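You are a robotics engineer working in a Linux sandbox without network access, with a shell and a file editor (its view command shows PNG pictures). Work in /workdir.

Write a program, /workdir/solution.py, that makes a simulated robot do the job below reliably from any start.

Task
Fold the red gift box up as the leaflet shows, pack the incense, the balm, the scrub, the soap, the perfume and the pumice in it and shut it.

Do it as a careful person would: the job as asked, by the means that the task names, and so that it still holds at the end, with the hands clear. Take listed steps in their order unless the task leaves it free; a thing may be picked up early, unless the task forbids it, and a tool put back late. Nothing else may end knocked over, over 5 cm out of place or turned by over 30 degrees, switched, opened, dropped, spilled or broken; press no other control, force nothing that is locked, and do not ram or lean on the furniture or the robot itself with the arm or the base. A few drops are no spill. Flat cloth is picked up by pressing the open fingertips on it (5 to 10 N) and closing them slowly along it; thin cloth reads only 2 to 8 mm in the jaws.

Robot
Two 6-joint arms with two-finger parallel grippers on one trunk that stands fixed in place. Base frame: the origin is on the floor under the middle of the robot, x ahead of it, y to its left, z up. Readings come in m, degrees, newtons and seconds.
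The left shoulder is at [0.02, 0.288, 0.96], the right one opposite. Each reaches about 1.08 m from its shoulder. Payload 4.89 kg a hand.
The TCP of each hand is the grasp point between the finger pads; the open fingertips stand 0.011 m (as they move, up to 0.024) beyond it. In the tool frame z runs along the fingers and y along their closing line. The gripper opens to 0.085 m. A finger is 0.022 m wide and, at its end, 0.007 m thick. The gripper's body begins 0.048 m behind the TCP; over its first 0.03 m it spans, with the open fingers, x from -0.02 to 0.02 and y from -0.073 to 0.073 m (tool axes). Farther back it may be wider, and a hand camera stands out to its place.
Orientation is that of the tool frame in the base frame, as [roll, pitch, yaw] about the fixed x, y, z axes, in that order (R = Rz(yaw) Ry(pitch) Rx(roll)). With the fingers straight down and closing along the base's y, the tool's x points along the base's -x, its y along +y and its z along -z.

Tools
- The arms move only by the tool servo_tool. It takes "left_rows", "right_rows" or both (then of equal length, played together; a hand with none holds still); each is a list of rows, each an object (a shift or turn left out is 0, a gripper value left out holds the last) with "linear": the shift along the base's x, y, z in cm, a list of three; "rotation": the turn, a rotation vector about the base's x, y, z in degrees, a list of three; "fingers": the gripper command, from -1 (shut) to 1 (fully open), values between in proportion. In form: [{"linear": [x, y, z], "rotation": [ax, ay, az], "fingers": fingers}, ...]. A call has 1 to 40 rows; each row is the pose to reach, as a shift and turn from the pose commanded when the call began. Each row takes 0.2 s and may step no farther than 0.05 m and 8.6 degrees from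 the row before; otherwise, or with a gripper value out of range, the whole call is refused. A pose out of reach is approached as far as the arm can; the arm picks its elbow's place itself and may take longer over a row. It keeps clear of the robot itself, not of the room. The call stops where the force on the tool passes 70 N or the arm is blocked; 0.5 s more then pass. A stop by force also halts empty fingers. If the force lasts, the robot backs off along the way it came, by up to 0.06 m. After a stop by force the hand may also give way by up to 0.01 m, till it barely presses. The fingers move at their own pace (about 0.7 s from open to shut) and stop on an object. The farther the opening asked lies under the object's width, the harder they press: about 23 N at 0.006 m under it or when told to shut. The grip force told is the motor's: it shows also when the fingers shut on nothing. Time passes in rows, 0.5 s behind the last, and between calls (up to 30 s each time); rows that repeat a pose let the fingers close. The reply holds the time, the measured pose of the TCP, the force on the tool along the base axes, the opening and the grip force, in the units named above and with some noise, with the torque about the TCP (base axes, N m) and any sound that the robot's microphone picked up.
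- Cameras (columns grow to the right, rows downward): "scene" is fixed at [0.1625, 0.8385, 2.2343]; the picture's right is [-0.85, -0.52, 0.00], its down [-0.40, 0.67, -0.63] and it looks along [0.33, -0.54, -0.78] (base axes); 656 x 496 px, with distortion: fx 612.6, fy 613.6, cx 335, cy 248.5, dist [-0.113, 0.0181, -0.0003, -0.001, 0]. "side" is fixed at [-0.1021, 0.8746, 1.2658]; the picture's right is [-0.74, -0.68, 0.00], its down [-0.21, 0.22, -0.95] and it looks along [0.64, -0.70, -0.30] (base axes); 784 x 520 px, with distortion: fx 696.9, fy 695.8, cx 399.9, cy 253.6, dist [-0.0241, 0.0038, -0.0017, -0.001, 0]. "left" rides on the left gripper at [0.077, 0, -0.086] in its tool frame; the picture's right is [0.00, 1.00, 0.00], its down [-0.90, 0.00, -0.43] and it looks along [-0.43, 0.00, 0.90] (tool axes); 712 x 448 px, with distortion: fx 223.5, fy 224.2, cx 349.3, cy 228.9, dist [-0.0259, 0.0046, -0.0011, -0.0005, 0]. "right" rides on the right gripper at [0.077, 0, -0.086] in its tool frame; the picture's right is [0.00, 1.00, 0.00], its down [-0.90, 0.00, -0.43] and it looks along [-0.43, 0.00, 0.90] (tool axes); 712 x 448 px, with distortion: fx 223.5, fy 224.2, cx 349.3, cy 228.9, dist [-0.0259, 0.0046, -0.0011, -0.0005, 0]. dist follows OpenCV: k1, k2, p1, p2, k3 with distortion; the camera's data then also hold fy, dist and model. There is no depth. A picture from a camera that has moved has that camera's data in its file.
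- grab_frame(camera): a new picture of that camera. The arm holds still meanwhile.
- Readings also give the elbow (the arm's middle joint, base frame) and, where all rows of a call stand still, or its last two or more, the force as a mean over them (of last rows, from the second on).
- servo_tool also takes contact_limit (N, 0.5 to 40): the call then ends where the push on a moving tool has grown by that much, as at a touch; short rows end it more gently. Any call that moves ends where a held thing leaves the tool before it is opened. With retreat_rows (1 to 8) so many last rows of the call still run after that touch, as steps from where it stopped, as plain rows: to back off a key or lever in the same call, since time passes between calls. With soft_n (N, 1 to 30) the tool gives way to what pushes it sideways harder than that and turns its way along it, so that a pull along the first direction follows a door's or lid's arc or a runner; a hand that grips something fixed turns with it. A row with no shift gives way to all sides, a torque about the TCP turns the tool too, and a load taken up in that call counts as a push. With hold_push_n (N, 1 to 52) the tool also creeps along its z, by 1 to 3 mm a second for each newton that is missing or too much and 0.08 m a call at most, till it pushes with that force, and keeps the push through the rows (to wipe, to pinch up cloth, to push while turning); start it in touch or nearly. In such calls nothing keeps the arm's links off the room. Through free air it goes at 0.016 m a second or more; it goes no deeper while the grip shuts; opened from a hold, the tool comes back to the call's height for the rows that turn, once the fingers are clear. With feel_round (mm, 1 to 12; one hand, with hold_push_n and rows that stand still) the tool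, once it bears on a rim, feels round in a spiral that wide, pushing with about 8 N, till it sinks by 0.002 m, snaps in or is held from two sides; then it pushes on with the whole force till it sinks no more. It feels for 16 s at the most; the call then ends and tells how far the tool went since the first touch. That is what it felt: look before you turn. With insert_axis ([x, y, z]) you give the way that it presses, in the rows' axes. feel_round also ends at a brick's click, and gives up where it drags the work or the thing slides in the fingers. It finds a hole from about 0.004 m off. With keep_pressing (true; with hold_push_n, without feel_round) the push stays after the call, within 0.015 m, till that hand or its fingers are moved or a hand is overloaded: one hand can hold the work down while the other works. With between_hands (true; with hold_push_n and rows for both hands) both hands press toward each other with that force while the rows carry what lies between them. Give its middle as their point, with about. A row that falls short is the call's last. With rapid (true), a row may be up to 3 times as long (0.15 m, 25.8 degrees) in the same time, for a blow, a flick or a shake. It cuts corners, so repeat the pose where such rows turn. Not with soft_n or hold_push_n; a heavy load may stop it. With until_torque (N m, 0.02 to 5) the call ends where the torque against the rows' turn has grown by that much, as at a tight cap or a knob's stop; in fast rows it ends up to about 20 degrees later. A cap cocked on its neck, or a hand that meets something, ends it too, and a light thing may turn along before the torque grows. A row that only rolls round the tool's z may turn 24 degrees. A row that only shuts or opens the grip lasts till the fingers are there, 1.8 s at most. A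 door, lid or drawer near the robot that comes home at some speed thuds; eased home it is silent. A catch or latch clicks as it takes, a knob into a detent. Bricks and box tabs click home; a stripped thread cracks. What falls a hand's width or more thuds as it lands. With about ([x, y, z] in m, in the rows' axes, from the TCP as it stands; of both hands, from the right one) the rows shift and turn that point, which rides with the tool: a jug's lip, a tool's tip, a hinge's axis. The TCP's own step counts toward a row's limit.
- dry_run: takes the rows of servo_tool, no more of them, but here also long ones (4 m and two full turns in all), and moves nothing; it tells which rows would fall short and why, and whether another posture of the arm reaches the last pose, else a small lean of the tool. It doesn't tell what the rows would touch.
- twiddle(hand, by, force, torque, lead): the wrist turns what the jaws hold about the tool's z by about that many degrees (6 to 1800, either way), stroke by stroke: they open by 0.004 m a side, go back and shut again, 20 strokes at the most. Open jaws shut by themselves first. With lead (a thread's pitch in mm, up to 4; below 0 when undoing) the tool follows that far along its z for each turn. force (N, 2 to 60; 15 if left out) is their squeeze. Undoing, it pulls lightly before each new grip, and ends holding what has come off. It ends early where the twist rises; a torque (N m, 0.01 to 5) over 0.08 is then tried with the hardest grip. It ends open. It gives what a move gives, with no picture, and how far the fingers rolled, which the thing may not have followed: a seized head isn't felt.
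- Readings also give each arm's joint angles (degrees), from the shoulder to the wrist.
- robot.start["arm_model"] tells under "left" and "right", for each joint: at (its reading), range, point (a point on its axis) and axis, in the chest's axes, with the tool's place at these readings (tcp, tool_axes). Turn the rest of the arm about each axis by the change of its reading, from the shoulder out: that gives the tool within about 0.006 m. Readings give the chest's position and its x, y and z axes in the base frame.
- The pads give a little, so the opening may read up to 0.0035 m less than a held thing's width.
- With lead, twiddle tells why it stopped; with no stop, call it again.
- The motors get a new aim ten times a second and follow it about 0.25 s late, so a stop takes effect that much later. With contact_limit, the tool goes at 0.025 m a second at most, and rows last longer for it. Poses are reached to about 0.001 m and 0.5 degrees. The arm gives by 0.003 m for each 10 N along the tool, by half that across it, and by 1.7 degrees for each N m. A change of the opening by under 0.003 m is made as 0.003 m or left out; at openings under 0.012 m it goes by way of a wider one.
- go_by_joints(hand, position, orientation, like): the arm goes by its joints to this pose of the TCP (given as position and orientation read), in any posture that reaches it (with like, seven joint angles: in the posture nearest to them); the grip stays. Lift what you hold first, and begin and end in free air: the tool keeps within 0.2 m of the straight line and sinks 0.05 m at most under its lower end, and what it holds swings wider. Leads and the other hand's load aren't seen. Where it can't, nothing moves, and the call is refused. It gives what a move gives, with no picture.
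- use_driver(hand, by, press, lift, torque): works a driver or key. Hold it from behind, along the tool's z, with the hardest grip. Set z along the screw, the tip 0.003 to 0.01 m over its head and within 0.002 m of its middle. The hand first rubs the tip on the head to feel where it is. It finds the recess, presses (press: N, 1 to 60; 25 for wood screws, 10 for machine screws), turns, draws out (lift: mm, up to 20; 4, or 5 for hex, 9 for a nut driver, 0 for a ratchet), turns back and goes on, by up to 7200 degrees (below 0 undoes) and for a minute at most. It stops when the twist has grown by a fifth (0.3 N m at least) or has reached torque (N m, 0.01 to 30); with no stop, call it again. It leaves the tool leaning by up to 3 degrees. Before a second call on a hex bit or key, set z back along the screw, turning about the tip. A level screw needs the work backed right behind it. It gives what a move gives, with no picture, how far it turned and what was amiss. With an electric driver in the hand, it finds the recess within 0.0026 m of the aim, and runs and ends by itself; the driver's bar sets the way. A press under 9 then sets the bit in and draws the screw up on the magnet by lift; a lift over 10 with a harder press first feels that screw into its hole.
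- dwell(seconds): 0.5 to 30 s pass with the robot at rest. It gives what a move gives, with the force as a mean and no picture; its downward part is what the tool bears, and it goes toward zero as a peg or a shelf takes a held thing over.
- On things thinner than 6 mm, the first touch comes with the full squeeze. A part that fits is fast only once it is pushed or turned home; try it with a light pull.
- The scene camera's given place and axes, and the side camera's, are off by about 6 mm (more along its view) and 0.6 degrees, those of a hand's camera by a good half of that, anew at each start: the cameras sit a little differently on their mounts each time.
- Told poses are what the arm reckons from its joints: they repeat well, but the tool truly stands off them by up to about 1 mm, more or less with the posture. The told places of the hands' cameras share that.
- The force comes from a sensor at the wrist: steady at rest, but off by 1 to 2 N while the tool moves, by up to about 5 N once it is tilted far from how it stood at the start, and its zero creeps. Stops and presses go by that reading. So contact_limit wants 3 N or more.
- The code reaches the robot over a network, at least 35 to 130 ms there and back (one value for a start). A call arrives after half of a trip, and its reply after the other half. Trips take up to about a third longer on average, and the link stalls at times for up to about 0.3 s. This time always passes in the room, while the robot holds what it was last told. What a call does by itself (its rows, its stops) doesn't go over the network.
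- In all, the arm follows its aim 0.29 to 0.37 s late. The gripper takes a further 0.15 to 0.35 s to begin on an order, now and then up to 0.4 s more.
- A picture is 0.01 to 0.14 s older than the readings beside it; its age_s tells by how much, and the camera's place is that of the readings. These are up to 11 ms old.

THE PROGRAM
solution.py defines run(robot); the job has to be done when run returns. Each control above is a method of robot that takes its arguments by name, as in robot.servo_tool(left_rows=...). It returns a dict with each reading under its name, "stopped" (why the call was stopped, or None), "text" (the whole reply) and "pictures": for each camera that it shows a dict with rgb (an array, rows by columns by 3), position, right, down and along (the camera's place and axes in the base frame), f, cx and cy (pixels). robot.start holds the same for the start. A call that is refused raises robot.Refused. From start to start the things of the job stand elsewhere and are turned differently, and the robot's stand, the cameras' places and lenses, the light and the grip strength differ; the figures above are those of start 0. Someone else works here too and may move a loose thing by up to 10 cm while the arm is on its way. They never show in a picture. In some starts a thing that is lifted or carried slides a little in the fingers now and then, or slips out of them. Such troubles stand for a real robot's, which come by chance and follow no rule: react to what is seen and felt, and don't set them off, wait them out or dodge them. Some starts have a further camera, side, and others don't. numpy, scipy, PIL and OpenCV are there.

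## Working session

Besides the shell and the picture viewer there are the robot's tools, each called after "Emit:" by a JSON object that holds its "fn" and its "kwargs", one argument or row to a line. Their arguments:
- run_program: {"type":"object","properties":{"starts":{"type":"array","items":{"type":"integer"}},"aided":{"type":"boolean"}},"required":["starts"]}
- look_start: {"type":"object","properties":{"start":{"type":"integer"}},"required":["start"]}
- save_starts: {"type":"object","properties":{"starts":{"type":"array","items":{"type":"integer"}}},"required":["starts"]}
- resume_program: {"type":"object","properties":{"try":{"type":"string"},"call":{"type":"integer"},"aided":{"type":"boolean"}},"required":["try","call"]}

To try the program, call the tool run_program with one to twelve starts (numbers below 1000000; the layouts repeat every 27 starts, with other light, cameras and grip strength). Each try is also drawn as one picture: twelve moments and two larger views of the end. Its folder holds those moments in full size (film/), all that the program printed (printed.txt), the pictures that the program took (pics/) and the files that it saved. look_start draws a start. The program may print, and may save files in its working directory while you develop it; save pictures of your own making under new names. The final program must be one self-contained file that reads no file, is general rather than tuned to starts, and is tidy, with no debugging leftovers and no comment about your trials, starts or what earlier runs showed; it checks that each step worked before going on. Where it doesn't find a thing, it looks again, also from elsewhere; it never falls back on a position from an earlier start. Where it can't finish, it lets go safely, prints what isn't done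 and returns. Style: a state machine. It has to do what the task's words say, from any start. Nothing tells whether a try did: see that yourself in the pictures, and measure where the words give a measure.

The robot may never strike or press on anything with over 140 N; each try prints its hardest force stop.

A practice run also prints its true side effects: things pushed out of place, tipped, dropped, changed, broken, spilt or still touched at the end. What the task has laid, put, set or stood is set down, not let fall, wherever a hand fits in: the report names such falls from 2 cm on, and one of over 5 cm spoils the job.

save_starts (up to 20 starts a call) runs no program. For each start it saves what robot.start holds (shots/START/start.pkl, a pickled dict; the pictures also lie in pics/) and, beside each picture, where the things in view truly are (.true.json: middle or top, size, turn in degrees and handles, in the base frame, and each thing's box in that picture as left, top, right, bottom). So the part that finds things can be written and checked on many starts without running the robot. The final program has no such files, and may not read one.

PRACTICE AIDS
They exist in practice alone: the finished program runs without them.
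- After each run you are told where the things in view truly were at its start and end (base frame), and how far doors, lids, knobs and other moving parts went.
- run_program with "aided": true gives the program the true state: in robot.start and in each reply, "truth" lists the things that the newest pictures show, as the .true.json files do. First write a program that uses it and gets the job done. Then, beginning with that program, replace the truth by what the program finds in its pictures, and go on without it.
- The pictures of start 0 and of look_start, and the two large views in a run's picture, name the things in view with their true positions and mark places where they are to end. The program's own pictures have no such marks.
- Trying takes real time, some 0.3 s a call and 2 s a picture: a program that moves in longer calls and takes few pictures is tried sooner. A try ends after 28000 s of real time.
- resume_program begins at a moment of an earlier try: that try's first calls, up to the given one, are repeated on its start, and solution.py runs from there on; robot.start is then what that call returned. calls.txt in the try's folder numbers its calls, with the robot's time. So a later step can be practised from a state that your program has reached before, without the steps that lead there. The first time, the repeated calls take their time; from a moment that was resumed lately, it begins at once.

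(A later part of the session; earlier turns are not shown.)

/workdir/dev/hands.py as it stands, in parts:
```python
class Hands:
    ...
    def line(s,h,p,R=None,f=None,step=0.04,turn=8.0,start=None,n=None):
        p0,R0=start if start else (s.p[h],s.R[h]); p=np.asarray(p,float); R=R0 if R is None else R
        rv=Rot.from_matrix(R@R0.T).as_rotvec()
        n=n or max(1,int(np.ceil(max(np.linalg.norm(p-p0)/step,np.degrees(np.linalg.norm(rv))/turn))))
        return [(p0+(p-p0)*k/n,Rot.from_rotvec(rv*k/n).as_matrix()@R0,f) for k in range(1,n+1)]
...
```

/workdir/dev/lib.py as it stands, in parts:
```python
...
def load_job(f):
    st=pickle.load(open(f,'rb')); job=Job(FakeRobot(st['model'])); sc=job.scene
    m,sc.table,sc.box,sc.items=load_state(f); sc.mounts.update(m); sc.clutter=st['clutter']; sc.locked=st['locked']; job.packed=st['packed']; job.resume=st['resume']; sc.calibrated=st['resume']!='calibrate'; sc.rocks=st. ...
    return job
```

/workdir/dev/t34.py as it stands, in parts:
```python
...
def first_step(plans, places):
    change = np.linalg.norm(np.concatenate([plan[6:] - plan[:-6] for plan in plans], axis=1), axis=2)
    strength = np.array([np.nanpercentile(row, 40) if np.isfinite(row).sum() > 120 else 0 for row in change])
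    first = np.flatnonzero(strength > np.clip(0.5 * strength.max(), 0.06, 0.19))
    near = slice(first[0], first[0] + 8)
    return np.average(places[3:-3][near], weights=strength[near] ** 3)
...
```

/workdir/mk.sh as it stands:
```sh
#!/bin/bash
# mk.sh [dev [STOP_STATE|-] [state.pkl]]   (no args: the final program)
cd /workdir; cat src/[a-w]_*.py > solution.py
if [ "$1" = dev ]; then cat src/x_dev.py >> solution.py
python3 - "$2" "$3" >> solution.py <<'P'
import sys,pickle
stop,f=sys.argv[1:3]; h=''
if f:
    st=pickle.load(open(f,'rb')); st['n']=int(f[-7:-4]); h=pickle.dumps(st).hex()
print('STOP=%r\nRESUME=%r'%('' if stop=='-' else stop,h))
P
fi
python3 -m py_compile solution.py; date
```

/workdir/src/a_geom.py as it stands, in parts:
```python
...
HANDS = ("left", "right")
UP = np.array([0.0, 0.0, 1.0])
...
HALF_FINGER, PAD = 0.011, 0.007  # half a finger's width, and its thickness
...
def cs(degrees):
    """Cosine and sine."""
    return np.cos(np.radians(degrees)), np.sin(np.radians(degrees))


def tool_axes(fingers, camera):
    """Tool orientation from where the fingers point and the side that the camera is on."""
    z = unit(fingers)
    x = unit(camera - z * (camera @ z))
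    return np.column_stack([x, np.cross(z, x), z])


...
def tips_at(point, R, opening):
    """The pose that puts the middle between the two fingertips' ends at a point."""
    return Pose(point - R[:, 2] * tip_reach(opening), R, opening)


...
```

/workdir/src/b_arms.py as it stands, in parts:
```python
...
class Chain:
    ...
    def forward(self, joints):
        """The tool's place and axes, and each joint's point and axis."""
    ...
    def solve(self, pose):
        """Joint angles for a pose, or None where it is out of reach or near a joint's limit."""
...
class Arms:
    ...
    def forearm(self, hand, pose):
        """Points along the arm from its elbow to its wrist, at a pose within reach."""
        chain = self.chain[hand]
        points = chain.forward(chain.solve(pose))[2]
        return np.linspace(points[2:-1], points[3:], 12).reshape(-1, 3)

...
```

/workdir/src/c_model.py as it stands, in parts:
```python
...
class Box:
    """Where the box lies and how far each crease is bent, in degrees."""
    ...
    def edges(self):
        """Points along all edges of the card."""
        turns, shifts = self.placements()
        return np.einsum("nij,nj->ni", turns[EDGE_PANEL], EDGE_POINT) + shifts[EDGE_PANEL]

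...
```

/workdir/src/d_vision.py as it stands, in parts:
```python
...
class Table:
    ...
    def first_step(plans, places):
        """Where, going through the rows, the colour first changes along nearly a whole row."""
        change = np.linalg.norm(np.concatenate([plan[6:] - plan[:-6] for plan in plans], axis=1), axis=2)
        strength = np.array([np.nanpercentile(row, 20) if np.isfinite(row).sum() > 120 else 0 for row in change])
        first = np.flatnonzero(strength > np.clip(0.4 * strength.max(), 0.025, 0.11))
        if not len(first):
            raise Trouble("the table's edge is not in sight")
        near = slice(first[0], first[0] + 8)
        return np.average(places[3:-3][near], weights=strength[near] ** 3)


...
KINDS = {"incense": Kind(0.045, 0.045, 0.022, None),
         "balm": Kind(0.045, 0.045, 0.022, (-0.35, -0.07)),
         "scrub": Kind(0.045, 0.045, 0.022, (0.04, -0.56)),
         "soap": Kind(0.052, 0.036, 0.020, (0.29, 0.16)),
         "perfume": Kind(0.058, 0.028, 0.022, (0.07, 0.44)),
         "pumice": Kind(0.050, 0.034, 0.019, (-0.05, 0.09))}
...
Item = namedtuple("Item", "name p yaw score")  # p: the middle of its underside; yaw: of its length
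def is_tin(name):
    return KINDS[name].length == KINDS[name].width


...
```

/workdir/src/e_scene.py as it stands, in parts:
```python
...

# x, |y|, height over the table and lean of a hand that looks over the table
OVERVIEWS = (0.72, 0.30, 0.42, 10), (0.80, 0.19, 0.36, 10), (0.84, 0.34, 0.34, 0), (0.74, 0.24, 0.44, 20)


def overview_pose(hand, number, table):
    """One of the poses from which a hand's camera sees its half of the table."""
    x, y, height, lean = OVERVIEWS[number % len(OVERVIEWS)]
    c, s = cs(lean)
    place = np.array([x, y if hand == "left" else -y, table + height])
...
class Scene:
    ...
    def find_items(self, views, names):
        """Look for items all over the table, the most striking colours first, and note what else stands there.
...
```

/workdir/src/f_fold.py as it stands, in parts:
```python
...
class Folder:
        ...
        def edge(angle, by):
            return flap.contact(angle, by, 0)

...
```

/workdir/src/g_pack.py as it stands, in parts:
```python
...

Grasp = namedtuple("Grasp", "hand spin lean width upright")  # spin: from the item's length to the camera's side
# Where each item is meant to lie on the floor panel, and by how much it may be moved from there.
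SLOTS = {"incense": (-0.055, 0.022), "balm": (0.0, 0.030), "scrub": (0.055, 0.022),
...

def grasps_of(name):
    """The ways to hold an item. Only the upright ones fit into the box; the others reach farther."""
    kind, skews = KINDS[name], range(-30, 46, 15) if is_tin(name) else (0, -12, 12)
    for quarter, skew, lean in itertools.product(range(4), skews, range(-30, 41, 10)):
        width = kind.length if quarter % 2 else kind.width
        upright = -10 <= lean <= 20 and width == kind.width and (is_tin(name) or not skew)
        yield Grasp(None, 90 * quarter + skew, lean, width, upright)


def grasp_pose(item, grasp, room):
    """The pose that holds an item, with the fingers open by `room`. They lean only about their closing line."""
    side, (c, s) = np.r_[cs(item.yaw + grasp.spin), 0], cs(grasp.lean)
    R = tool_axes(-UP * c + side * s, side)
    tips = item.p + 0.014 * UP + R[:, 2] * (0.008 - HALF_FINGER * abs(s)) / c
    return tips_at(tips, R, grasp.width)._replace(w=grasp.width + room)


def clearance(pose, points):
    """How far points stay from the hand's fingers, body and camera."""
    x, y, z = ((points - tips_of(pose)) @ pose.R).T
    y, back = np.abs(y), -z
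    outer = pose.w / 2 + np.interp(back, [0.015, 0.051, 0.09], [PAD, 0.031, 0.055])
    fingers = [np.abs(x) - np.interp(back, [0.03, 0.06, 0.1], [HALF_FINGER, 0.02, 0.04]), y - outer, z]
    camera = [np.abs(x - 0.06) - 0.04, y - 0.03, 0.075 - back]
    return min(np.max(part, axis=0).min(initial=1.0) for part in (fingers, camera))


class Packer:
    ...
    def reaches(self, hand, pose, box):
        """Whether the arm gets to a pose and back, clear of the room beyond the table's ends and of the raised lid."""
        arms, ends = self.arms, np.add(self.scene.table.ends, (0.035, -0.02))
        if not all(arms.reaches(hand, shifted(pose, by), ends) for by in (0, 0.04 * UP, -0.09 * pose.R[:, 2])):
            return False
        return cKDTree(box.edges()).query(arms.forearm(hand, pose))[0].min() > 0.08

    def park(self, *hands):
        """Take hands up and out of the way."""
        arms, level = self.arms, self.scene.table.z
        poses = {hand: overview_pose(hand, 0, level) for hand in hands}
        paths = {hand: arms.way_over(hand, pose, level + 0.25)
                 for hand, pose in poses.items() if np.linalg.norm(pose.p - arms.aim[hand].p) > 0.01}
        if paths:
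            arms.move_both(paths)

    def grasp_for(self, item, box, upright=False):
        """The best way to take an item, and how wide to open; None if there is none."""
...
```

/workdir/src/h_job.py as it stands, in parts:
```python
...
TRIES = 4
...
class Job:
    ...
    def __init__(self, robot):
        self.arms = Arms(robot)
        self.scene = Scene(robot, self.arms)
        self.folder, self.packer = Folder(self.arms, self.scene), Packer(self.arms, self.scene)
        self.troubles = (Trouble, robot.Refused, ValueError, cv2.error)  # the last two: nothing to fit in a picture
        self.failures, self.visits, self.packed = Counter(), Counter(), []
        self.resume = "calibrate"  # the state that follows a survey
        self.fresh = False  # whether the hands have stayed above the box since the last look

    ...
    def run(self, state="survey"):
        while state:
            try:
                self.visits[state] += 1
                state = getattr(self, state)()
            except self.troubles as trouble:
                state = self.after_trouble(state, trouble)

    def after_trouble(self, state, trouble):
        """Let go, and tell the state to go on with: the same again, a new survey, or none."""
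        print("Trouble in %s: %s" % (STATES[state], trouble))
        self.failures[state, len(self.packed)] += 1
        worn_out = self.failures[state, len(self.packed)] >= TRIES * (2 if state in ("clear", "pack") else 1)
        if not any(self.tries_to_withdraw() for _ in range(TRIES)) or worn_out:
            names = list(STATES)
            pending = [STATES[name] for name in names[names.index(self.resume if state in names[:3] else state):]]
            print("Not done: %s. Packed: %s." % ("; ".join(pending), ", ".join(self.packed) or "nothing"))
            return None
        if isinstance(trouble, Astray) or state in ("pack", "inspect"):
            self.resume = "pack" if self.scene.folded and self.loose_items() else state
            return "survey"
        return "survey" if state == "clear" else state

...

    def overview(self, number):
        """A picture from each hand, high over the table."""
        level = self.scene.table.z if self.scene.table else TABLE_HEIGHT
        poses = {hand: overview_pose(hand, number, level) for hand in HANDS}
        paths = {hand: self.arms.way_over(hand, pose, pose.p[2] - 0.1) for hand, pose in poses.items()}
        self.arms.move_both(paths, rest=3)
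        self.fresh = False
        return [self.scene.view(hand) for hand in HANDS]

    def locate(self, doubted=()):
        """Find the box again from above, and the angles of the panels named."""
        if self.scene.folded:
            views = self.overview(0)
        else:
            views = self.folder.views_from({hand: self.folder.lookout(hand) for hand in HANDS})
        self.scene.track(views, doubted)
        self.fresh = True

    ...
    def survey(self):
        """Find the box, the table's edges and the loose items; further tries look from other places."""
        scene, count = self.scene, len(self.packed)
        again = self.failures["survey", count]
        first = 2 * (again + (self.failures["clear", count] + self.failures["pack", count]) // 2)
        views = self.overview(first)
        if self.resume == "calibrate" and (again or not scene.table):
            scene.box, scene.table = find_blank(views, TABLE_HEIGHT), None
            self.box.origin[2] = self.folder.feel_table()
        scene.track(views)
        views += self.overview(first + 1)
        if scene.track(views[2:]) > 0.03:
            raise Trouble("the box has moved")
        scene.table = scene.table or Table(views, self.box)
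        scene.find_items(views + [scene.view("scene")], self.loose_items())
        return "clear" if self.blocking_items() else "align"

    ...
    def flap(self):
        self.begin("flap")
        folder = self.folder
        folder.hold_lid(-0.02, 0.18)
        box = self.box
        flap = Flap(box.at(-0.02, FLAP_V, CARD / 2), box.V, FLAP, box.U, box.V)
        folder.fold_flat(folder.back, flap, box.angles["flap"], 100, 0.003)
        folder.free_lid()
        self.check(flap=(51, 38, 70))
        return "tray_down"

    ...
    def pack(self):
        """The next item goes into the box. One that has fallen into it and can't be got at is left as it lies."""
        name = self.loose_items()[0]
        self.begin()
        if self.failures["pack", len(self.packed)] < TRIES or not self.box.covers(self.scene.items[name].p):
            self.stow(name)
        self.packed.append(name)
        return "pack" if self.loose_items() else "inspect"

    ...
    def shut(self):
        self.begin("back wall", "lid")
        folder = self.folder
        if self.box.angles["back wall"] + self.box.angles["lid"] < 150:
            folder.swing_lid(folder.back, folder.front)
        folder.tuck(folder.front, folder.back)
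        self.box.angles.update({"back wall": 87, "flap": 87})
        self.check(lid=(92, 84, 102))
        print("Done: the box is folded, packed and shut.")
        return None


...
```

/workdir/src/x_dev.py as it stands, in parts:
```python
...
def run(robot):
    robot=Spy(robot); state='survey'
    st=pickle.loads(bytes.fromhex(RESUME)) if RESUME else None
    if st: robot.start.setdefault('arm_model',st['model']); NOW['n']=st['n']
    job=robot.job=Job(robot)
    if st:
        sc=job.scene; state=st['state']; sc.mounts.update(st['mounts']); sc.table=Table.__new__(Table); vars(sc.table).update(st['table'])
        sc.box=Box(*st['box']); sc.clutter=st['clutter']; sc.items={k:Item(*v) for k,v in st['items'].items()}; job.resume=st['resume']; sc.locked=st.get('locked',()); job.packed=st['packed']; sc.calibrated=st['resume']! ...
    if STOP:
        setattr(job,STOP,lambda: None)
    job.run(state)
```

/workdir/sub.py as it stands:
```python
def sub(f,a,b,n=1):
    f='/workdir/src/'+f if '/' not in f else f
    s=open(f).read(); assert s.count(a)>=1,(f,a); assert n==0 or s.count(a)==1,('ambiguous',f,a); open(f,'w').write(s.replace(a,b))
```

```bash
cd /workdir && python3 - <<'E'
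from sub import sub
sub('d_vision.py','np.nanpercentile(row, 20)','np.nanpercentile(row, 40)')
sub('d_vision.py','np.clip(0.4 * strength.max(), 0.025, 0.11)','np.clip(0.5 * strength.max(), 0.06, 0.19)')
sub('d_vision.py','the colour first changes along nearly a whole row','the colour first changes along most of a row')
sub('e_scene.py','''# x, |y|, height over the table and lean of a hand that looks over the table
OVERVIEWS = (0.72, 0.30, 0.42, 10), (0.80, 0.19, 0.36, 10), (0.84, 0.34, 0.34, 0), (0.74, 0.24, 0.44, 20)


def overview_pose(hand, number, table):
    """One of the poses from which a hand's camera sees its half of the table."""
    x, y, height, lean = OVERVIEWS[number % len(OVERVIEWS)]
''','''# Viewpoints: x, |y|, height over the table and lean of a hand. The first of each pair takes in the front edge.
OVERVIEW, FAR_VIEW = (0.72, 0.30, 0.42, 10), (0.96, 0.30, 0.25, 20)
VIEW_PAIRS = (OVERVIEW, (0.80, 0.19, 0.36, 10)), ((0.68, 0.22, 0.44, 5), (0.84, 0.34, 0.34, 0))


def overview_pose(hand, viewpoint, table):
    """A pose from which a hand's camera looks over its half of the table."""
    x, y, height, lean = viewpoint
''')
sub('g_pack.py','overview_pose(hand, 0, level)','overview_pose(hand, OVERVIEW, level)')
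sub('g_pack.py','''Grasp = namedtuple("Grasp", "hand spin lean width upright")  # spin: from the item's length to the camera's side
''','''# spin: from the item's length to the camera's side; short: how far before the item's middle the fingers end
Grasp = namedtuple("Grasp", "hand spin lean width short upright")
''')
sub('g_pack.py','''range(-30, 41, 10)):
        width = kind.length if quarter % 2 else kind.width
        upright = -10 <= lean <= 20 and width == kind.width and (is_tin(name) or not skew)
        yield Grasp(None, 90 * quarter + skew, lean, width, upright)
''','''range(-30, 51, 10)):
        width, depth = (kind.length, kind.width) if quarter % 2 else (kind.width, kind.length)
        short = depth / 2 - 0.012 if lean == 50 and not is_tin(name) else 0.0
        upright = -10 <= lean <= 20 and width == kind.width and (is_tin(name) or not skew)
        yield Grasp(None, 90 * quarter + skew, lean, width, short, upright)
''')
sub('g_pack.py','''tips = item.p + 0.014 * UP + R[:, 2]''','''tips = item.p + 0.014 * UP - grasp.short * side + R[:, 2]''')
sub('g_pack.py','''        """Whether the arm gets to a pose and back, clear of the room beyond the table's ends and of the raised lid."""''','''        """Whether the arm gets to a pose and back, clear of the table, the room beyond its ends and the raised lid."""''')
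sub('g_pack.py','''        return cKDTree(box.edges()).query(arms.forearm(hand, pose))[0].min() > 0.08
''','''        forearm = arms.forearm(hand, pose)
        return forearm[:, 2].min() > self.scene.table.z + 0.09 and cKDTree(box.edges()).query(forearm)[0].min() > 0.08
''')
J='h_job.py'
sub(J,'''        self.failures, self.visits, self.packed = Counter(), Counter(), []
''','''        self.failures = Counter()  # each state's, since it last worked
        self.visits, self.packed = Counter(), []
''')
sub(J,'''                state = getattr(self, state)()
            except self.troubles as trouble:
                state = self.after_trouble(state, trouble)
''','''                following = getattr(self, state)()
                self.failures[state] = 0
            except self.troubles as trouble:
                following = self.after_trouble(state, trouble)
            state = following
''')
sub(J,'''        self.failures[state, len(self.packed)] += 1
        worn_out = self.failures[state, len(self.packed)] >=''','''        self.failures[state] += 1
        worn_out = self.failures[state] >=''')
sub(J,'def overview(self, number):','def overview(self, viewpoint=OVERVIEW):')
sub(J,'overview_pose(hand, number, level)','overview_pose(hand, viewpoint, level)')
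sub(J,'self.overview(0)','self.overview()',0)
sub(J,'''        scene, count = self.scene, len(self.packed)
        again = self.failures["survey", count]
        first = 2 * (again + (self.failures["clear", count] + self.failures["pack", count]) // 2)
        views = self.overview(first)
''','''        scene, again, misses = self.scene, self.failures["survey"], self.failures["clear"] + self.failures["pack"]
        first, second = VIEW_PAIRS[(again + misses // 2) % 2]
        views = self.overview(first)
''')
sub(J,'self.overview(first + 1)','self.overview(second)')
sub(J,'''        scene.find_items(views + [''','''        if again or misses:
            views += self.overview(FAR_VIEW)
        scene.find_items(views + [''')
sub(J,'self.failures["pack", len(self.packed)] < TRIES','self.failures["pack"] < TRIES')
sub(J,'flap=(51, 38, 70)','flap=(51, 25, 75)')
sub(J,'lid=(92, 84, 102)','lid=(92, 80, 102)')
E
grep -n "failures" src/*.py | cut -c1-140; cat > dev/t35.py <<'E'
from lib import *
from multiprocessing import Pool
job=load_job('/workdir/runs/052_start133/state_361.pkl'); sc=job.scene; sc.items={}; sc.clutter=np.zeros((0,2)); sc.table.ends=[-.6,.6]
sc.box=Box([.80,-.03,.74],-82)
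for vp in (FAR_VIEW,*VIEW_PAIRS[1]):
    for h in HANDS:
        p=overview_pose(h,vp,.74); j=job.arms.chain[h].solve(p); print(h,j.round(0),job.arms.chain[h].forward(j)[2][3].round(3),end=' ')
    print()
def reach(a):
    name,y,yaw=a
    for x in np.arange(1.17,.9,-.01):
        g=job.packer.grasp_for(Item(name,np.array([x,y,.74]),yaw,1),sc.box)
        if g: return '%.2f/%d'%(x,g[0].lean)
P=Pool(4)
for name,yaws in (('perfume',range(0,180,15)),('soap',range(0,180,30)),('balm',[0])):
    for y in (-.356,-.25,.3): print(name,y,*P.map(reach,[(name,y,w) for w in yaws]))
E
cd dev; time python3 t35.py
```

```text
src/h_job.py:37:        self.failures = Counter()  # each state's, since it last worked
src/h_job.py:49:                self.failures[state] = 0
src/h_job.py:57:        self.failures[state] += 1
src/h_job.py:58:        worn_out = self.failures[state] >= TRIES * (2 if state in ("clear", "pack") else 1)
src/h_job.py:182:        scene, again, misses = self.scene, self.failures["survey"], self.failures["clear"] + self.failures["pack"]
src/h_job.py:364:        if self.failures["pack"] < TRIES or not self.box.covers(self.scene.items[name].p):
left [ -1.  51.  45. 116.  90.  -1.] [0.781 0.425 1.183] right [ -1.  51.  45. 116.  90.  -1.] [ 0.781 -0.425  1.183] 
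left [ 6. 18. 66. 88. 91.  6.] [0.574 0.357 1.412] right [ 6. 18. 66. 88. 91.  6.] [ 0.574 -0.357  1.412] 
left [-4. 42. 42. 83. 90. -4.] [0.731 0.46  1.322] right [-4. 42. 42. 83. 90. -4.] [ 0.731 -0.46   1.322] 
Still running in the background as job /tmp/bash_jobs.1000/f1a4c2d06399 (pid 10846).
```

```bash
kill -- -$(cat /tmp/bash_jobs.1000/f1a4c2d06399/pid); cat /tmp/bash_jobs.1000/f1a4c2d06399/stdout | tail -8 | cut -c1-200 | grep -v "^left"; cd /workdir/dev; cat > t36.py <<'E'
from lib import *
job=load_job('/workdir/runs/052_start133/state_361.pkl'); sc=job.scene; sc.items={}; sc.clutter=np.zeros((0,2)); sc.table.ends=[-.6,.6]
sc.box=Box([.80,-.03,.74],-82)
for x in (1.2,1.149,1.12,1.069):
    t=time.time(); g=job.packer.grasp_for(Item('perfume',np.array([x,-.356,.74]),165,1),sc.box); print(x,g,'%.1fs'%(time.time()-t))
E
OMP_NUM_THREADS=1 timeout 500 python3 t36.py
```

```text
src/h_job.py:49:                self.failures[state] = 0
src/h_job.py:57:        self.failures[state] += 1
src/h_job.py:58:        worn_out = self.failures[state] >= TRIES * (2 if state in ("clear", "pack") else 1)
src/h_job.py:182:        scene, again, misses = self.scene, self.failures["survey"], self.failures["clear"] + self.failures["pack"]
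src/h_job.py:364:        if self.failures["pack"] < TRIES or not self.box.covers(self.scene.items[name].p):
1.2 None 3.9s
1.149 None 4.0s
1.12 (Grasp(hand='right', spin=180, lean=50, width=0.028, short=0.017, upright=False), 0.022) 1.2s
1.069 (Grasp(hand='right', spin=0, lean=-30, width=0.028, short=0.0, upright=False), 0.022) 0.4s
```

```bash
cd /workdir/dev; python3 - <<'E'
s=open('t35.py').read()
a=s.index('def reach'); b=s.index('P=Pool')
s=s[:a]+'''def reach(a):
    name,y,yaw=a; lo,hi,G=1.0,1.16,None
    for _ in range(5):
        x=(lo+hi)/2; g=job.packer.grasp_for(Item(name,np.array([x,y,.74]),yaw,1),sc.box)
        if g: lo,G=x,g
        else: hi=x
    return '%.3f/%s'%(lo,G and G[0].lean)
'''+s[b:]
s=s.replace('range(0,180,15)','(0,30,45,60,90,120,135,165)').replace("('soap',range(0,180,30)),","").replace('(-.356,-.25,.3)','(-.356,-.25)')
open('t35.py','w').write(s)
E
time OMP_NUM_THREADS=1 OPENBLAS_NUM_THREADS=1 timeout 550 python3 t35.py | grep -v ^left
```

```text
perfume -0.356 1.155/50 1.150/50 1.095/50 1.120/50 1.135/50 1.135/50 1.110/50 1.140/50
perfume -0.25 1.125/50 1.145/50 1.130/50 1.100/50 1.110/50 1.125/50 1.115/50 1.120/50
balm -0.356 1.135/50
balm -0.25 1.125/50
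real	2m36.468s
user	4m10.115s
sys	0m0.137s
```

```bash
cd /workdir && python3 - <<'E'
from sub import sub
s=open('src/g_pack.py').read()
a=s.index('def grasps_of'); b=s.index('def clearance')
s=s[:a]+'''def grasps_of(name):
    """The ways to hold an item. Only the upright ones fit into the box; the others reach farther.

    The last, at full stretch, take a block by its near end."""
    kind, skews = KINDS[name], range(-30, 46, 15) if is_tin(name) else (0, -12, 12)
    for quarter in range(4):
        width, depth = (kind.length, kind.width) if quarter % 2 else (kind.width, kind.length)
        for skew, lean in itertools.product(skews, range(-30, 41, 10)):
            upright = -10 <= lean <= 20 and width == kind.width and (is_tin(name) or not skew)
            yield Grasp(None, 90 * quarter + skew, lean, width, 0.0, upright)
        for skew in (0, -12, 12, -24, 24):
            yield Grasp(None, 90 * quarter + skew, 50, width, 0.0 if is_tin(name) else depth / 2 - 0.012, False)


def grasp_pose(item, grasp, room):
    """The pose that holds an item, with the fingers open by `room`. They lean only about their closing line."""
    side, along = (np.r_[cs(item.yaw + spin), 0] for spin in (grasp.spin, 90 * round(grasp.spin / 90)))
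    c, s = cs(grasp.lean)
    R = tool_axes(-UP * c + side * s, side)
    tips = item.p + 0.014 * UP - grasp.short * along + R[:, 2] * (0.008 - HALF_FINGER * abs(s)) / c
    return tips_at(tips, R, grasp.width)._replace(w=grasp.width + room)


'''+s[b:]
open('src/g_pack.py','w').write(s)
E
cd dev; OMP_NUM_THREADS=1 timeout 500 python3 t36.py; cd ..; ./mk.sh dev calibrate; cat lg.sh
```

```text
1.2 None 4.1s
1.149 (Grasp(hand='right', spin=204, lean=50, width=0.028, short=0.017, upright=False), 0.022) 2.3s
1.12 (Grasp(hand='right', spin=180, lean=50, width=0.028, short=0.017, upright=False), 0.022) 1.1s
1.069 (Grasp(hand='right', spin=0, lean=-30, width=0.028, short=0.0, upright=False), 0.022) 0.3s
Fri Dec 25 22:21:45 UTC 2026
#!/bin/bash
# lg.sh RUN [from [to]] : brief log (no servo lines); lg.sh -v RUN from to : all lines; lg.sh -t RUN: troubles only
V=0; if [ "$1" = -v ]; then V=1; shift; fi
if [ "$1" = -t ]; then for d in /workdir/runs/$2*; do echo "== $d $(tail -1 $d/log.txt | cut -c1-40)"; grep "TROUBLE\|heard\|passed\|blocked" $d/log.txt | grep -v "click, click" | cut -c1-${W:-170}; done; exit; fi
for d in /workdir/runs/$1*; do echo "== $d"; awk -v a=${2:-0} -v b=${3:-99999} -v V=$V '{ if ($1 ~ /^[0-9]+$/) n=$1; if (n>=a && n<=b && (V || $3!="." || /heard|blocked|passed/)) print }' $d/log.txt | cut -c1-${W:-200}; done
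```

Emit:
{"fn": "run_program", "kwargs": {
  "starts": [232],
  "aided": true
}}

```text
start 232: the program ran to its end; ended at 195 s after 91 calls; force stops 0; side effects: none; picture: runs/057_start232/film.png
truly, at the start (base frame, m): red gift box middle [0.806, -0.034, 0.741], turned -172.0 degrees; incense middle [0.7, 0.209, 0.751], turned 112.0 degrees; red gift box inside top [0.807, -0.036, 0.743], turned -172.0 degrees; balm middle [0.865, 0.267, 0.751], turned 146.0 degrees; scrub middle [0.914, 0.346, 0.751], turned -88.0 degrees; soap middle [0.721, -0.4, 0.75], turned -44.0 degrees; perfume middle [1.069, -0.38, 0.751], turned 165.0 degrees; pumice middle [0.657, -0.32, 0.749], turned -79.0 degrees; red gift box right front ear middle [0.666, 0.055, 0.741], turned to -0.0 degrees (shut 90.0, open 0.0); red gift box inner wall middle [0.784, 0.126, 0.741], turned to -0.0 degrees (shut 90.0, open 0.0); red gift box right lid wing middle [0.721, -0.258, 0.741], turned to 0.0 degrees (shut 90.0, open 0.0); red gift box wall top middle [0.787, 0.099, 0.741], turned to -0.0 degrees (shut 90.0, open 0.0); red gift box right back ear middle [0.696, -0.156, 0.741], turned to 0.0 degrees (shut 90.0, open 0.0); red gift box front wall middle [0.791, 0.071, 0.741], turned to -0.0 degrees (shut 90.0, open 0.0); red gift box right side middle [0.681, -0.052, 0.741], turned to 0.0 degrees (shut 90.0, open 0.0); red gift box lid middle [0.835, -0.239, 0.741], turned to 0.0 degrees (shut 90.0, open 0.0)
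truly, at the end (base frame, m): red gift box middle [0.634, 0.043, 0.742], turned -180.0 degrees; incense middle [0.699, 0.328, 0.751], turned 113.0 degrees; red gift box inside top [0.634, 0.042, 0.743], turned -180.0 degrees; balm middle [0.865, 0.267, 0.751], turned 146.0 degrees; scrub middle [0.914, 0.346, 0.751], turned -88.0 degrees; soap middle [0.721, -0.4, 0.75], turned -44.0 degrees; perfume middle [0.982, -0.412, 0.751], turned 165.0 degrees; pumice middle [0.643, -0.461, 0.749], turned -78.0 degrees; red gift box wall top middle [0.634, 0.177, 0.742], turned to 1.0 degrees (shut 90.0, open 0.0); red gift box inner wall middle [0.634, 0.205, 0.742], turned to -0.0 degrees (shut 90.0, open 0.0); red gift box front wall middle [0.634, 0.15, 0.742], turned to 0.0 degrees (shut 90.0, open 0.0); red gift box lid flap middle [0.635, -0.261, 0.742], turned to 0.2 degrees (shut 90.0, open 0.0); red gift box lid middle [0.635, -0.164, 0.741], turned to 0.1 degrees (shut 90.0, open 0.0); red gift box right front ear middle [0.508, 0.151, 0.742], turned to 0.1 degrees (shut 90.0, open 0.0); red gift box left front ear middle [0.76, 0.151, 0.742], turned to 0.1 degrees (shut 90.0, open 0.0); red gift box right lid wing middle [0.519, -0.167, 0.742], turned to 0.3 degrees (shut 90.0, open 0.0)
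truly, parts that move: red gift box right front ear turns from 90 (shut) to 0 (open) degrees: -0 at the start, -0 to 0.1 on the way, 0.1 at the end; red gift box inner wall turns from 90 (shut) to 0 (open) degrees: -0 at the start, -0 to -0 on the way, -0 at the end; red gift box right lid wing turns from 90 (shut) to 0 (open) degrees: 0 at the start, 0 to 0.3 on the way, 0.3 at the end; red gift box wall top turns from 90 (shut) to 0 (open) degrees: -0 at the start, -0 to 1 on the way, 1 at the end; red gift box right back ear turns from 90 (shut) to 0 (open) degrees: 0 at the start, 0 to 0 on the way, 0 at the end; red gift box front wall turns from 90 (shut) to 0 (open) degrees: -0 at the start, -0.1 to -0 on the way, 0 at the end; red gift box right side turns from 90 (shut) to 0 (open) degrees: 0 at the start, 0 to 0 on the way, 0 at the end; red gift box lid turns from 90 (shut) to 0 (open) degrees: 0 at the start, 0 to 0.1 on the way, 0.1 at the end
```

```bash
cd /workdir && W=150 ./lg.sh 057 | grep -v "track\|  incense\|  balm\|  scrub\|  soap\|  pumice\| set " | head -50
```

```text
== /workdir/runs/057_start232
  13    21 items 12.7s table 0.7393 0.581 [-0.598  0.595] 
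           perfume [ 1.06  -0.378  0.739] 165 s0.44 err [-9.  2.] 0 
  13    21 STATE -> clear 
  16    41 sight incense [0.701 0.208 0.739] 0 s0.83 err [ 1. -1.] 0 uv [ 0.067 -0.256  0.   ] 0.5s
  16    41 hover incense (Grasp(hand='left', spin=180, lean=0, width=0.045, short=0.0, upright=True), 0.022) 6.6s
  16    41 spot [0.7006 0.3266 0.7393] 0 0.1s
  29    68 sight perfume [ 1.058 -0.377  0.739] 165 s0.69 err [-11.   3.] 0 uv [-0.203  0.374  0.   ] 0.8s
  29    68 hover perfume (Grasp(hand='right', spin=0, lean=-30, width=0.028, short=0.0, upright=False), 0.022) 3.4s
  29    68 spot [ 0.9706 -0.4084  0.7393] 165.0 0.1s
  41    92 sight pumice [ 0.654 -0.313  0.739] 102 s0.72 err [-3.  7.] 1 uv [0.188 0.253 0.   ] 0.8s
  43    94 sight pumice [ 0.654 -0.312  0.739] 102 s0.72 err [-3.  8.] 1 uv [0.187 0.252 0.   ] 0.6s
  43    94 hover pumice (Grasp(hand='right', spin=0, lean=0, width=0.034, short=0.0, upright=True), 0.022) 3.2s
  43    94 spot [ 0.6406 -0.4534  0.7393] 102.0 0.1s
  53   114 STATE -> survey 
  60   121 items 12.5s table 0.7393 0.581 [-0.598  0.595] 
           perfume [ 0.975 -0.412  0.739] 165 s0.50 err [-7. -0.] 0 
  60   121 STATE -> align {}
  91   194 STATE -> calibrate 
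```

```bash
cd /workdir && sed -n 26,46p runs/056_start232/calls.txt | tr '\n' ';'; python3 - <<'E'
import pickle
st=pickle.load(open('runs/057_start232/state_013.pkl','rb')); st['state']='survey'; st['n']=0; pickle.dump(st,open('/tmp/s232.pkl','wb')); print(st.keys())
E
./mk.sh dev calibrate /tmp/s232.pkl; sed -i 's/^    if STOP:/    job.failures["clear"]=1\n    if STOP:/' solution.py; tail -5 solution.py | cut -c1-100
```

```text
26 59.8 s servo_tool;27 63.0 s servo_tool;28 67.1 s servo_tool;29 67.2 s grab_frame;30 69.2 s servo_tool;31 72.3 s servo_tool;32 74.0 s servo_tool;33 75.1 s servo_tool;34 76.6 s servo_tool;35 80.8 s servo_tool;36 85.5 s servo_tool;37 85.6 s grab_frame;38 85.9 s grab_frame;39 88.6 s servo_tool;40 88.7 s grab_frame;41 88.7 s grab_frame;42 89.0 s grab_frame;43 104.3 s servo_tool;44 108.0 s servo_tool;45 108.1 s grab_frame;46 110.4 s servo_tool;dict_keys(['state', 'mounts', 'table', 'box', 'clutter', 'items', 'resume', 'locked', 'folded', 'rocks', 'packed', 'model', 'n'])
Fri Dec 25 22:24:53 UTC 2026
    if STOP:
        setattr(job,STOP,lambda: None)
    job.run(state)
STOP='calibrate'
RESUME='800495a79b0000000000007d94288c057374617465948c06737572766579948c066d6f756e7473947d94288c046c
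```

Emit:
{"fn": "resume_program", "kwargs": {
  "try": "056_start232",
  "call": 35,
  "aided": true
}}

```text
start 232: the program ran to its end; ended at 264 s after 79 calls; force stops 0; side effects: none; picture: runs/058_start232/film.png
truly, at the start (base frame, m): red gift box middle [0.806, -0.034, 0.741], turned -172.0 degrees; incense middle [0.7, 0.209, 0.751], turned 112.0 degrees; red gift box inside top [0.807, -0.036, 0.743], turned -172.0 degrees; balm middle [0.865, 0.267, 0.751], turned 146.0 degrees; scrub middle [0.914, 0.346, 0.751], turned -88.0 degrees; soap middle [0.721, -0.4, 0.75], turned -44.0 degrees; perfume middle [1.069, -0.38, 0.751], turned 165.0 degrees; pumice middle [0.657, -0.32, 0.749], turned -79.0 degrees; red gift box right front ear middle [0.666, 0.055, 0.741], turned to -0.0 degrees (shut 90.0, open 0.0); red gift box inner wall middle [0.784, 0.126, 0.741], turned to -0.0 degrees (shut 90.0, open 0.0); red gift box right lid wing middle [0.721, -0.258, 0.741], turned to 0.0 degrees (shut 90.0, open 0.0); red gift box wall top middle [0.787, 0.099, 0.741], turned to -0.0 degrees (shut 90.0, open 0.0); red gift box right back ear middle [0.696, -0.156, 0.741], turned to 0.0 degrees (shut 90.0, open 0.0); red gift box front wall middle [0.791, 0.071, 0.741], turned to -0.0 degrees (shut 90.0, open 0.0); red gift box right side middle [0.681, -0.052, 0.741], turned to 0.0 degrees (shut 90.0, open 0.0); red gift box lid middle [0.835, -0.239, 0.741], turned to 0.0 degrees (shut 90.0, open 0.0)
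truly, at the end (base frame, m): red gift box middle [0.634, 0.043, 0.742], turned 180.0 degrees; incense middle [0.701, 0.327, 0.751], turned 113.0 degrees; red gift box inside top [0.634, 0.041, 0.743], turned 180.0 degrees; balm middle [0.865, 0.267, 0.751], turned 146.0 degrees; scrub middle [0.914, 0.346, 0.751], turned -88.0 degrees; soap middle [0.721, -0.4, 0.75], turned -44.0 degrees; perfume middle [0.974, -0.406, 0.751], turned 179.0 degrees; pumice middle [0.643, -0.461, 0.749], turned -77.0 degrees; red gift box wall top middle [0.634, 0.177, 0.742], turned to 0.4 degrees (shut 90.0, open 0.0); red gift box inner wall middle [0.634, 0.205, 0.742], turned to -0.0 degrees (shut 90.0, open 0.0); red gift box front wall middle [0.634, 0.149, 0.741], turned to 0.0 degrees (shut 90.0, open 0.0); red gift box lid flap middle [0.633, -0.261, 0.742], turned to 0.3 degrees (shut 90.0, open 0.0); red gift box lid middle [0.634, -0.164, 0.741], turned to 0.1 degrees (shut 90.0, open 0.0); red gift box right front ear middle [0.508, 0.151, 0.742], turned to 0.0 degrees (shut 90.0, open 0.0); red gift box left front ear middle [0.76, 0.15, 0.742], turned to 0.0 degrees (shut 90.0, open 0.0); red gift box left lid wing middle [0.749, -0.167, 0.742], turned to 0.5 degrees (shut 90.0, open 0.0)
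truly, parts that move: red gift box right front ear turns from 90 (shut) to 0 (open) degrees: -0 at the start, -0 to 0.1 on the way, 0 at the end; red gift box inner wall turns from 90 (shut) to 0 (open) degrees: -0 at the start, -0 to -0 on the way, -0 at the end; red gift box right lid wing turns from 90 (shut) to 0 (open) degrees: 0 at the start, 0 to 0.2 on the way, 0.2 at the end; red gift box wall top turns from 90 (shut) to 0 (open) degrees: -0 at the start, -0 to 0.4 on the way, 0.4 at the end; red gift box right back ear turns from 90 (shut) to 0 (open) degrees: 0 at the start, 0 to 0 on the way, 0 at the end; red gift box front wall turns from 90 (shut) to 0 (open) degrees: -0 at the start, -0.1 to -0 on the way, 0 at the end; red gift box right side turns from 90 (shut) to 0 (open) degrees: 0 at the start, 0 to 0 on the way, 0 at the end; red gift box lid turns from 90 (shut) to 0 (open) degrees: 0 at the start, 0 to 0.1 on the way, 0.1 at the end
```

```bash
cd /workdir && W=150 ./lg.sh -v 058 0 36 | grep -v "track\|  incense\|  balm\|  scrub\|  soap\| set " | cut -c1-150 | head -34; python3 - <<'E'
import cv2,numpy as np,glob
fs=sorted(glob.glob('/workdir/runs/058_start232/pics/*.png')); print([f.split('/')[-1][:-4] for f in fs][:20])
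fs=[f for f in fs if 'right' in f and not f.split('/')[-1].startswith('000')]
ims=[cv2.imread(f) for f in fs[2:4]]
cv2.imwrite('/tmp/v.png',cv2.resize(np.hstack(ims),None,fx=.7,fy=.7))
E
```

```text
== /workdir/runs/058_start232
['049_left', '050_right', '053_left', '054_right', '057_left', '058_right', '059_scene', '065_right', '071_right', '086_right', '088_right', '102_left', '103_right', '106_left', '107_right', '108_scene', '126_left', '127_right', '142_left', '143_right']
```

View /tmp/v.png

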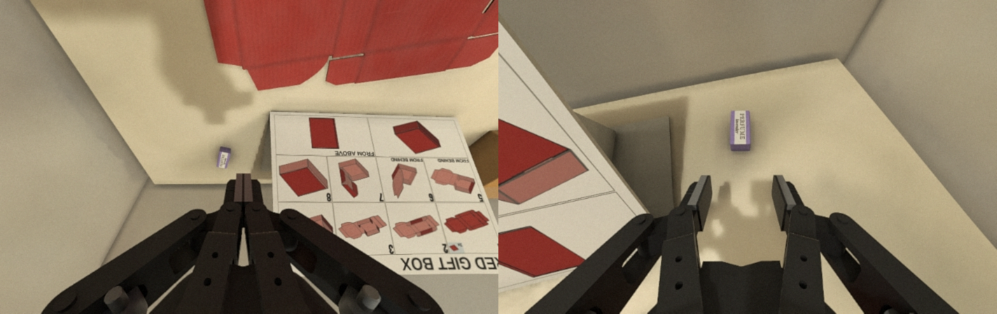

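```bash
cd /workdir && grep -n -m1 "sight perfume" runs/058_start232/log.txt | cut -d: -f1 | xargs -I{} awk 'NR>={}-3 && NR<={}+19' runs/058_start232/log.txt | grep -v " set " | cut -c1-150; grep -m1 "  perfume" runs/058_start232/log.txt; grep -c TROUBLE runs/058_start232/log.txt; ./mk.sh; awk 'length>120' solution.py | wc -l; python3 -m pyflakes solution.py 2>&1 | head; python3 -c "import ast;ast.parse(open('solution.py').read())"; rm -rf bak/src13; cp -r src bak/src13; cp solution.py bak/solution_059.py; diff bak/solution_055.py solution.py | grep '^>' | cut -c1-125 | tail -42
```

```text
 243   117   . park<hover l F[-1. -0.  1.] w0.0  
 244   122   . hover<clear r F[ 1.  2. -0.] w49.9  
 245   124   . hover<clear r F[ 0.  1. -0.] w49.9  
 246   124 sight perfume [ 1.153 -0.354  0.739] 165 s0.71 err [4. 2.] 0 uv [-0.3    0.364  0.   ] 0.8s
 247   131   . hover<clear r F[0. 1. 0.] w49.9  
 248   136   . hover<clear r F[0. 1. 1.] w49.9  
 249   138   . hover<clear r F[0. 1. 1.] w49.9  
 250   138 sight perfume [ 1.152 -0.352  0.739] 165 s0.79 err [3. 4.] 0 uv [-0.3    0.362  0.   ] 0.8s
 250   138 hover perfume (Grasp(hand='right', spin=204, lean=50, width=0.028, short=0.017, upright=False), 0.022) 17.1s
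 250   138 spot [ 0.9706 -0.4084  0.7393] 165.0 0.1s
 251   140   . take<shift_item r F[-0.  1.  1.] w49.9  
 252   143   . touch<take r F[0. 1. 1.] w49.9  
 253   145   . grip<take r F[0. 1. 2.] w29.9 perfume[1.155, -0.35, 0.751] 
 254   146   . take<shift_item r F[-0.  2.  2.] w29.9  
 255   147   . take<shift_item r F[ 0.  1. -1.] w29.9 perfume[1.156, -0.35, 0.781] 
 256   151   . set_down<shift_item r F[0. 1. 0.] w29.9 perfume[0.974, -0.406, 0.786] 
 257   152   . touch<set_down r F[0. 2. 1.] w29.9 perfume[0.974, -0.406, 0.755] 
 258   154   . touch<set_down r F[-0.  1.  2.] w29.9 perfume[0.974, -0.406, 0.751] row 5 (right hand): TOUCH as muc
 259   155   . grip<set_down r F[0. 1. 1.] w34.5  
 260   158   . set_down<shift_item r F[0. 1. 0.] w34.5  
 261   162   . hover<clear r F[ 0.  0. -0.] w56.3  
 262   162 sight pumice [ 0.654 -0.313  0.739] 102 s0.71 err [-3.  7.] 1 uv [0.188 0.253 0.   ] 0.9s
           perfume [ 1.138 -0.355  0.739] 165 s0.45 err [-11.   1.] 0 
0
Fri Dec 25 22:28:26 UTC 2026
0
python3.13: No module named pyflakes
>     """A pose from which a hand's camera looks over its half of the table."""
>     x, y, height, lean = viewpoint
> # spin: from the item's length to the camera's side; short: how far before the item's middle the fingers end
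> Grasp = namedtuple("Grasp", "hand spin lean width short upright")
>     """The ways to hold an item. Only the upright ones fit into the box; the others reach farther.
> 
>     The last, at full stretch, take a block by its near end."""
>     for quarter in range(4):
>         width, depth = (kind.length, kind.width) if quarter % 2 else (kind.width, kind.length)
>         for skew, lean in itertools.product(skews, range(-30, 41, 10)):
>             upright = -10 <= lean <= 20 and width == kind.width and (is_tin(name) or not skew)
>             yield Grasp(None, 90 * quarter + skew, lean, width, 0.0, upright)
>         for skew in (0, -12, 12, -24, 24):
>             yield Grasp(None, 90 * quarter + skew, 50, width, 0.0 if is_tin(name) else depth / 2 - 0.012, False)
>     side, along = (np.r_[cs(item.yaw + spin), 0] for spin in (grasp.spin, 90 * round(grasp.spin / 90)))
>     c, s = cs(grasp.lean)
>     tips = item.p + 0.014 * UP - grasp.short * along + R[:, 2] * (0.008 - HALF_FINGER * abs(s)) / c
>         """Whether the arm gets to a pose and back, clear of the table, the room beyond its ends and the raised lid."""
>         forearm = arms.forearm(hand, pose)
>         return forearm[:, 2].min() > self.scene.table.z + 0.09 and cKDTree(box.edges()).query(forearm)[0].min() > 0.08
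>         poses = {hand: overview_pose(hand, OVERVIEW, level) for hand in hands}
>         self.failures = Counter()  # each state's, since it last worked
>         self.visits, self.packed = Counter(), []
>                 following = getattr(self, state)()
>                 self.failures[state] = 0
>                 following = self.after_trouble(state, trouble)
>             state = following
>         self.failures[state] += 1
>         worn_out = self.failures[state] >= TRIES * (2 if state in ("clear", "pack") else 1)
>     def overview(self, viewpoint=OVERVIEW):
>         poses = {hand: overview_pose(hand, viewpoint, level) for hand in HANDS}
>             views = self.overview()
>         scene, again, misses = self.scene, self.failures["survey"], self.failures["clear"] + self.failures["pack"]
>         first, second = VIEW_PAIRS[(again + misses // 2) % 2]
>         views += self.overview(second)
>         if again or misses:
>             views += self.overview(FAR_VIEW)
>         table = Table(self.overview(), self.box)
>         self.check(flap=(51, 25, 75))
>         if self.failures["pack"] < TRIES or not self.box.covers(self.scene.items[name].p):
>         views = self.overview()
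>         self.check(lid=(92, 80, 102))
```

```bash
cd /workdir && ./mk.sh dev align >/dev/null; sed -i 's/^    if STOP:/    job.failures["survey"]=1; job.clear=lambda: None\n    if STOP:/' solution.py; tail -6 solution.py | cut -c1-80
```

```text
    job.failures["survey"]=1; job.clear=lambda: None
    if STOP:
        setattr(job,STOP,lambda: None)
    job.run(state)
STOP='align'
RESUME=''
```

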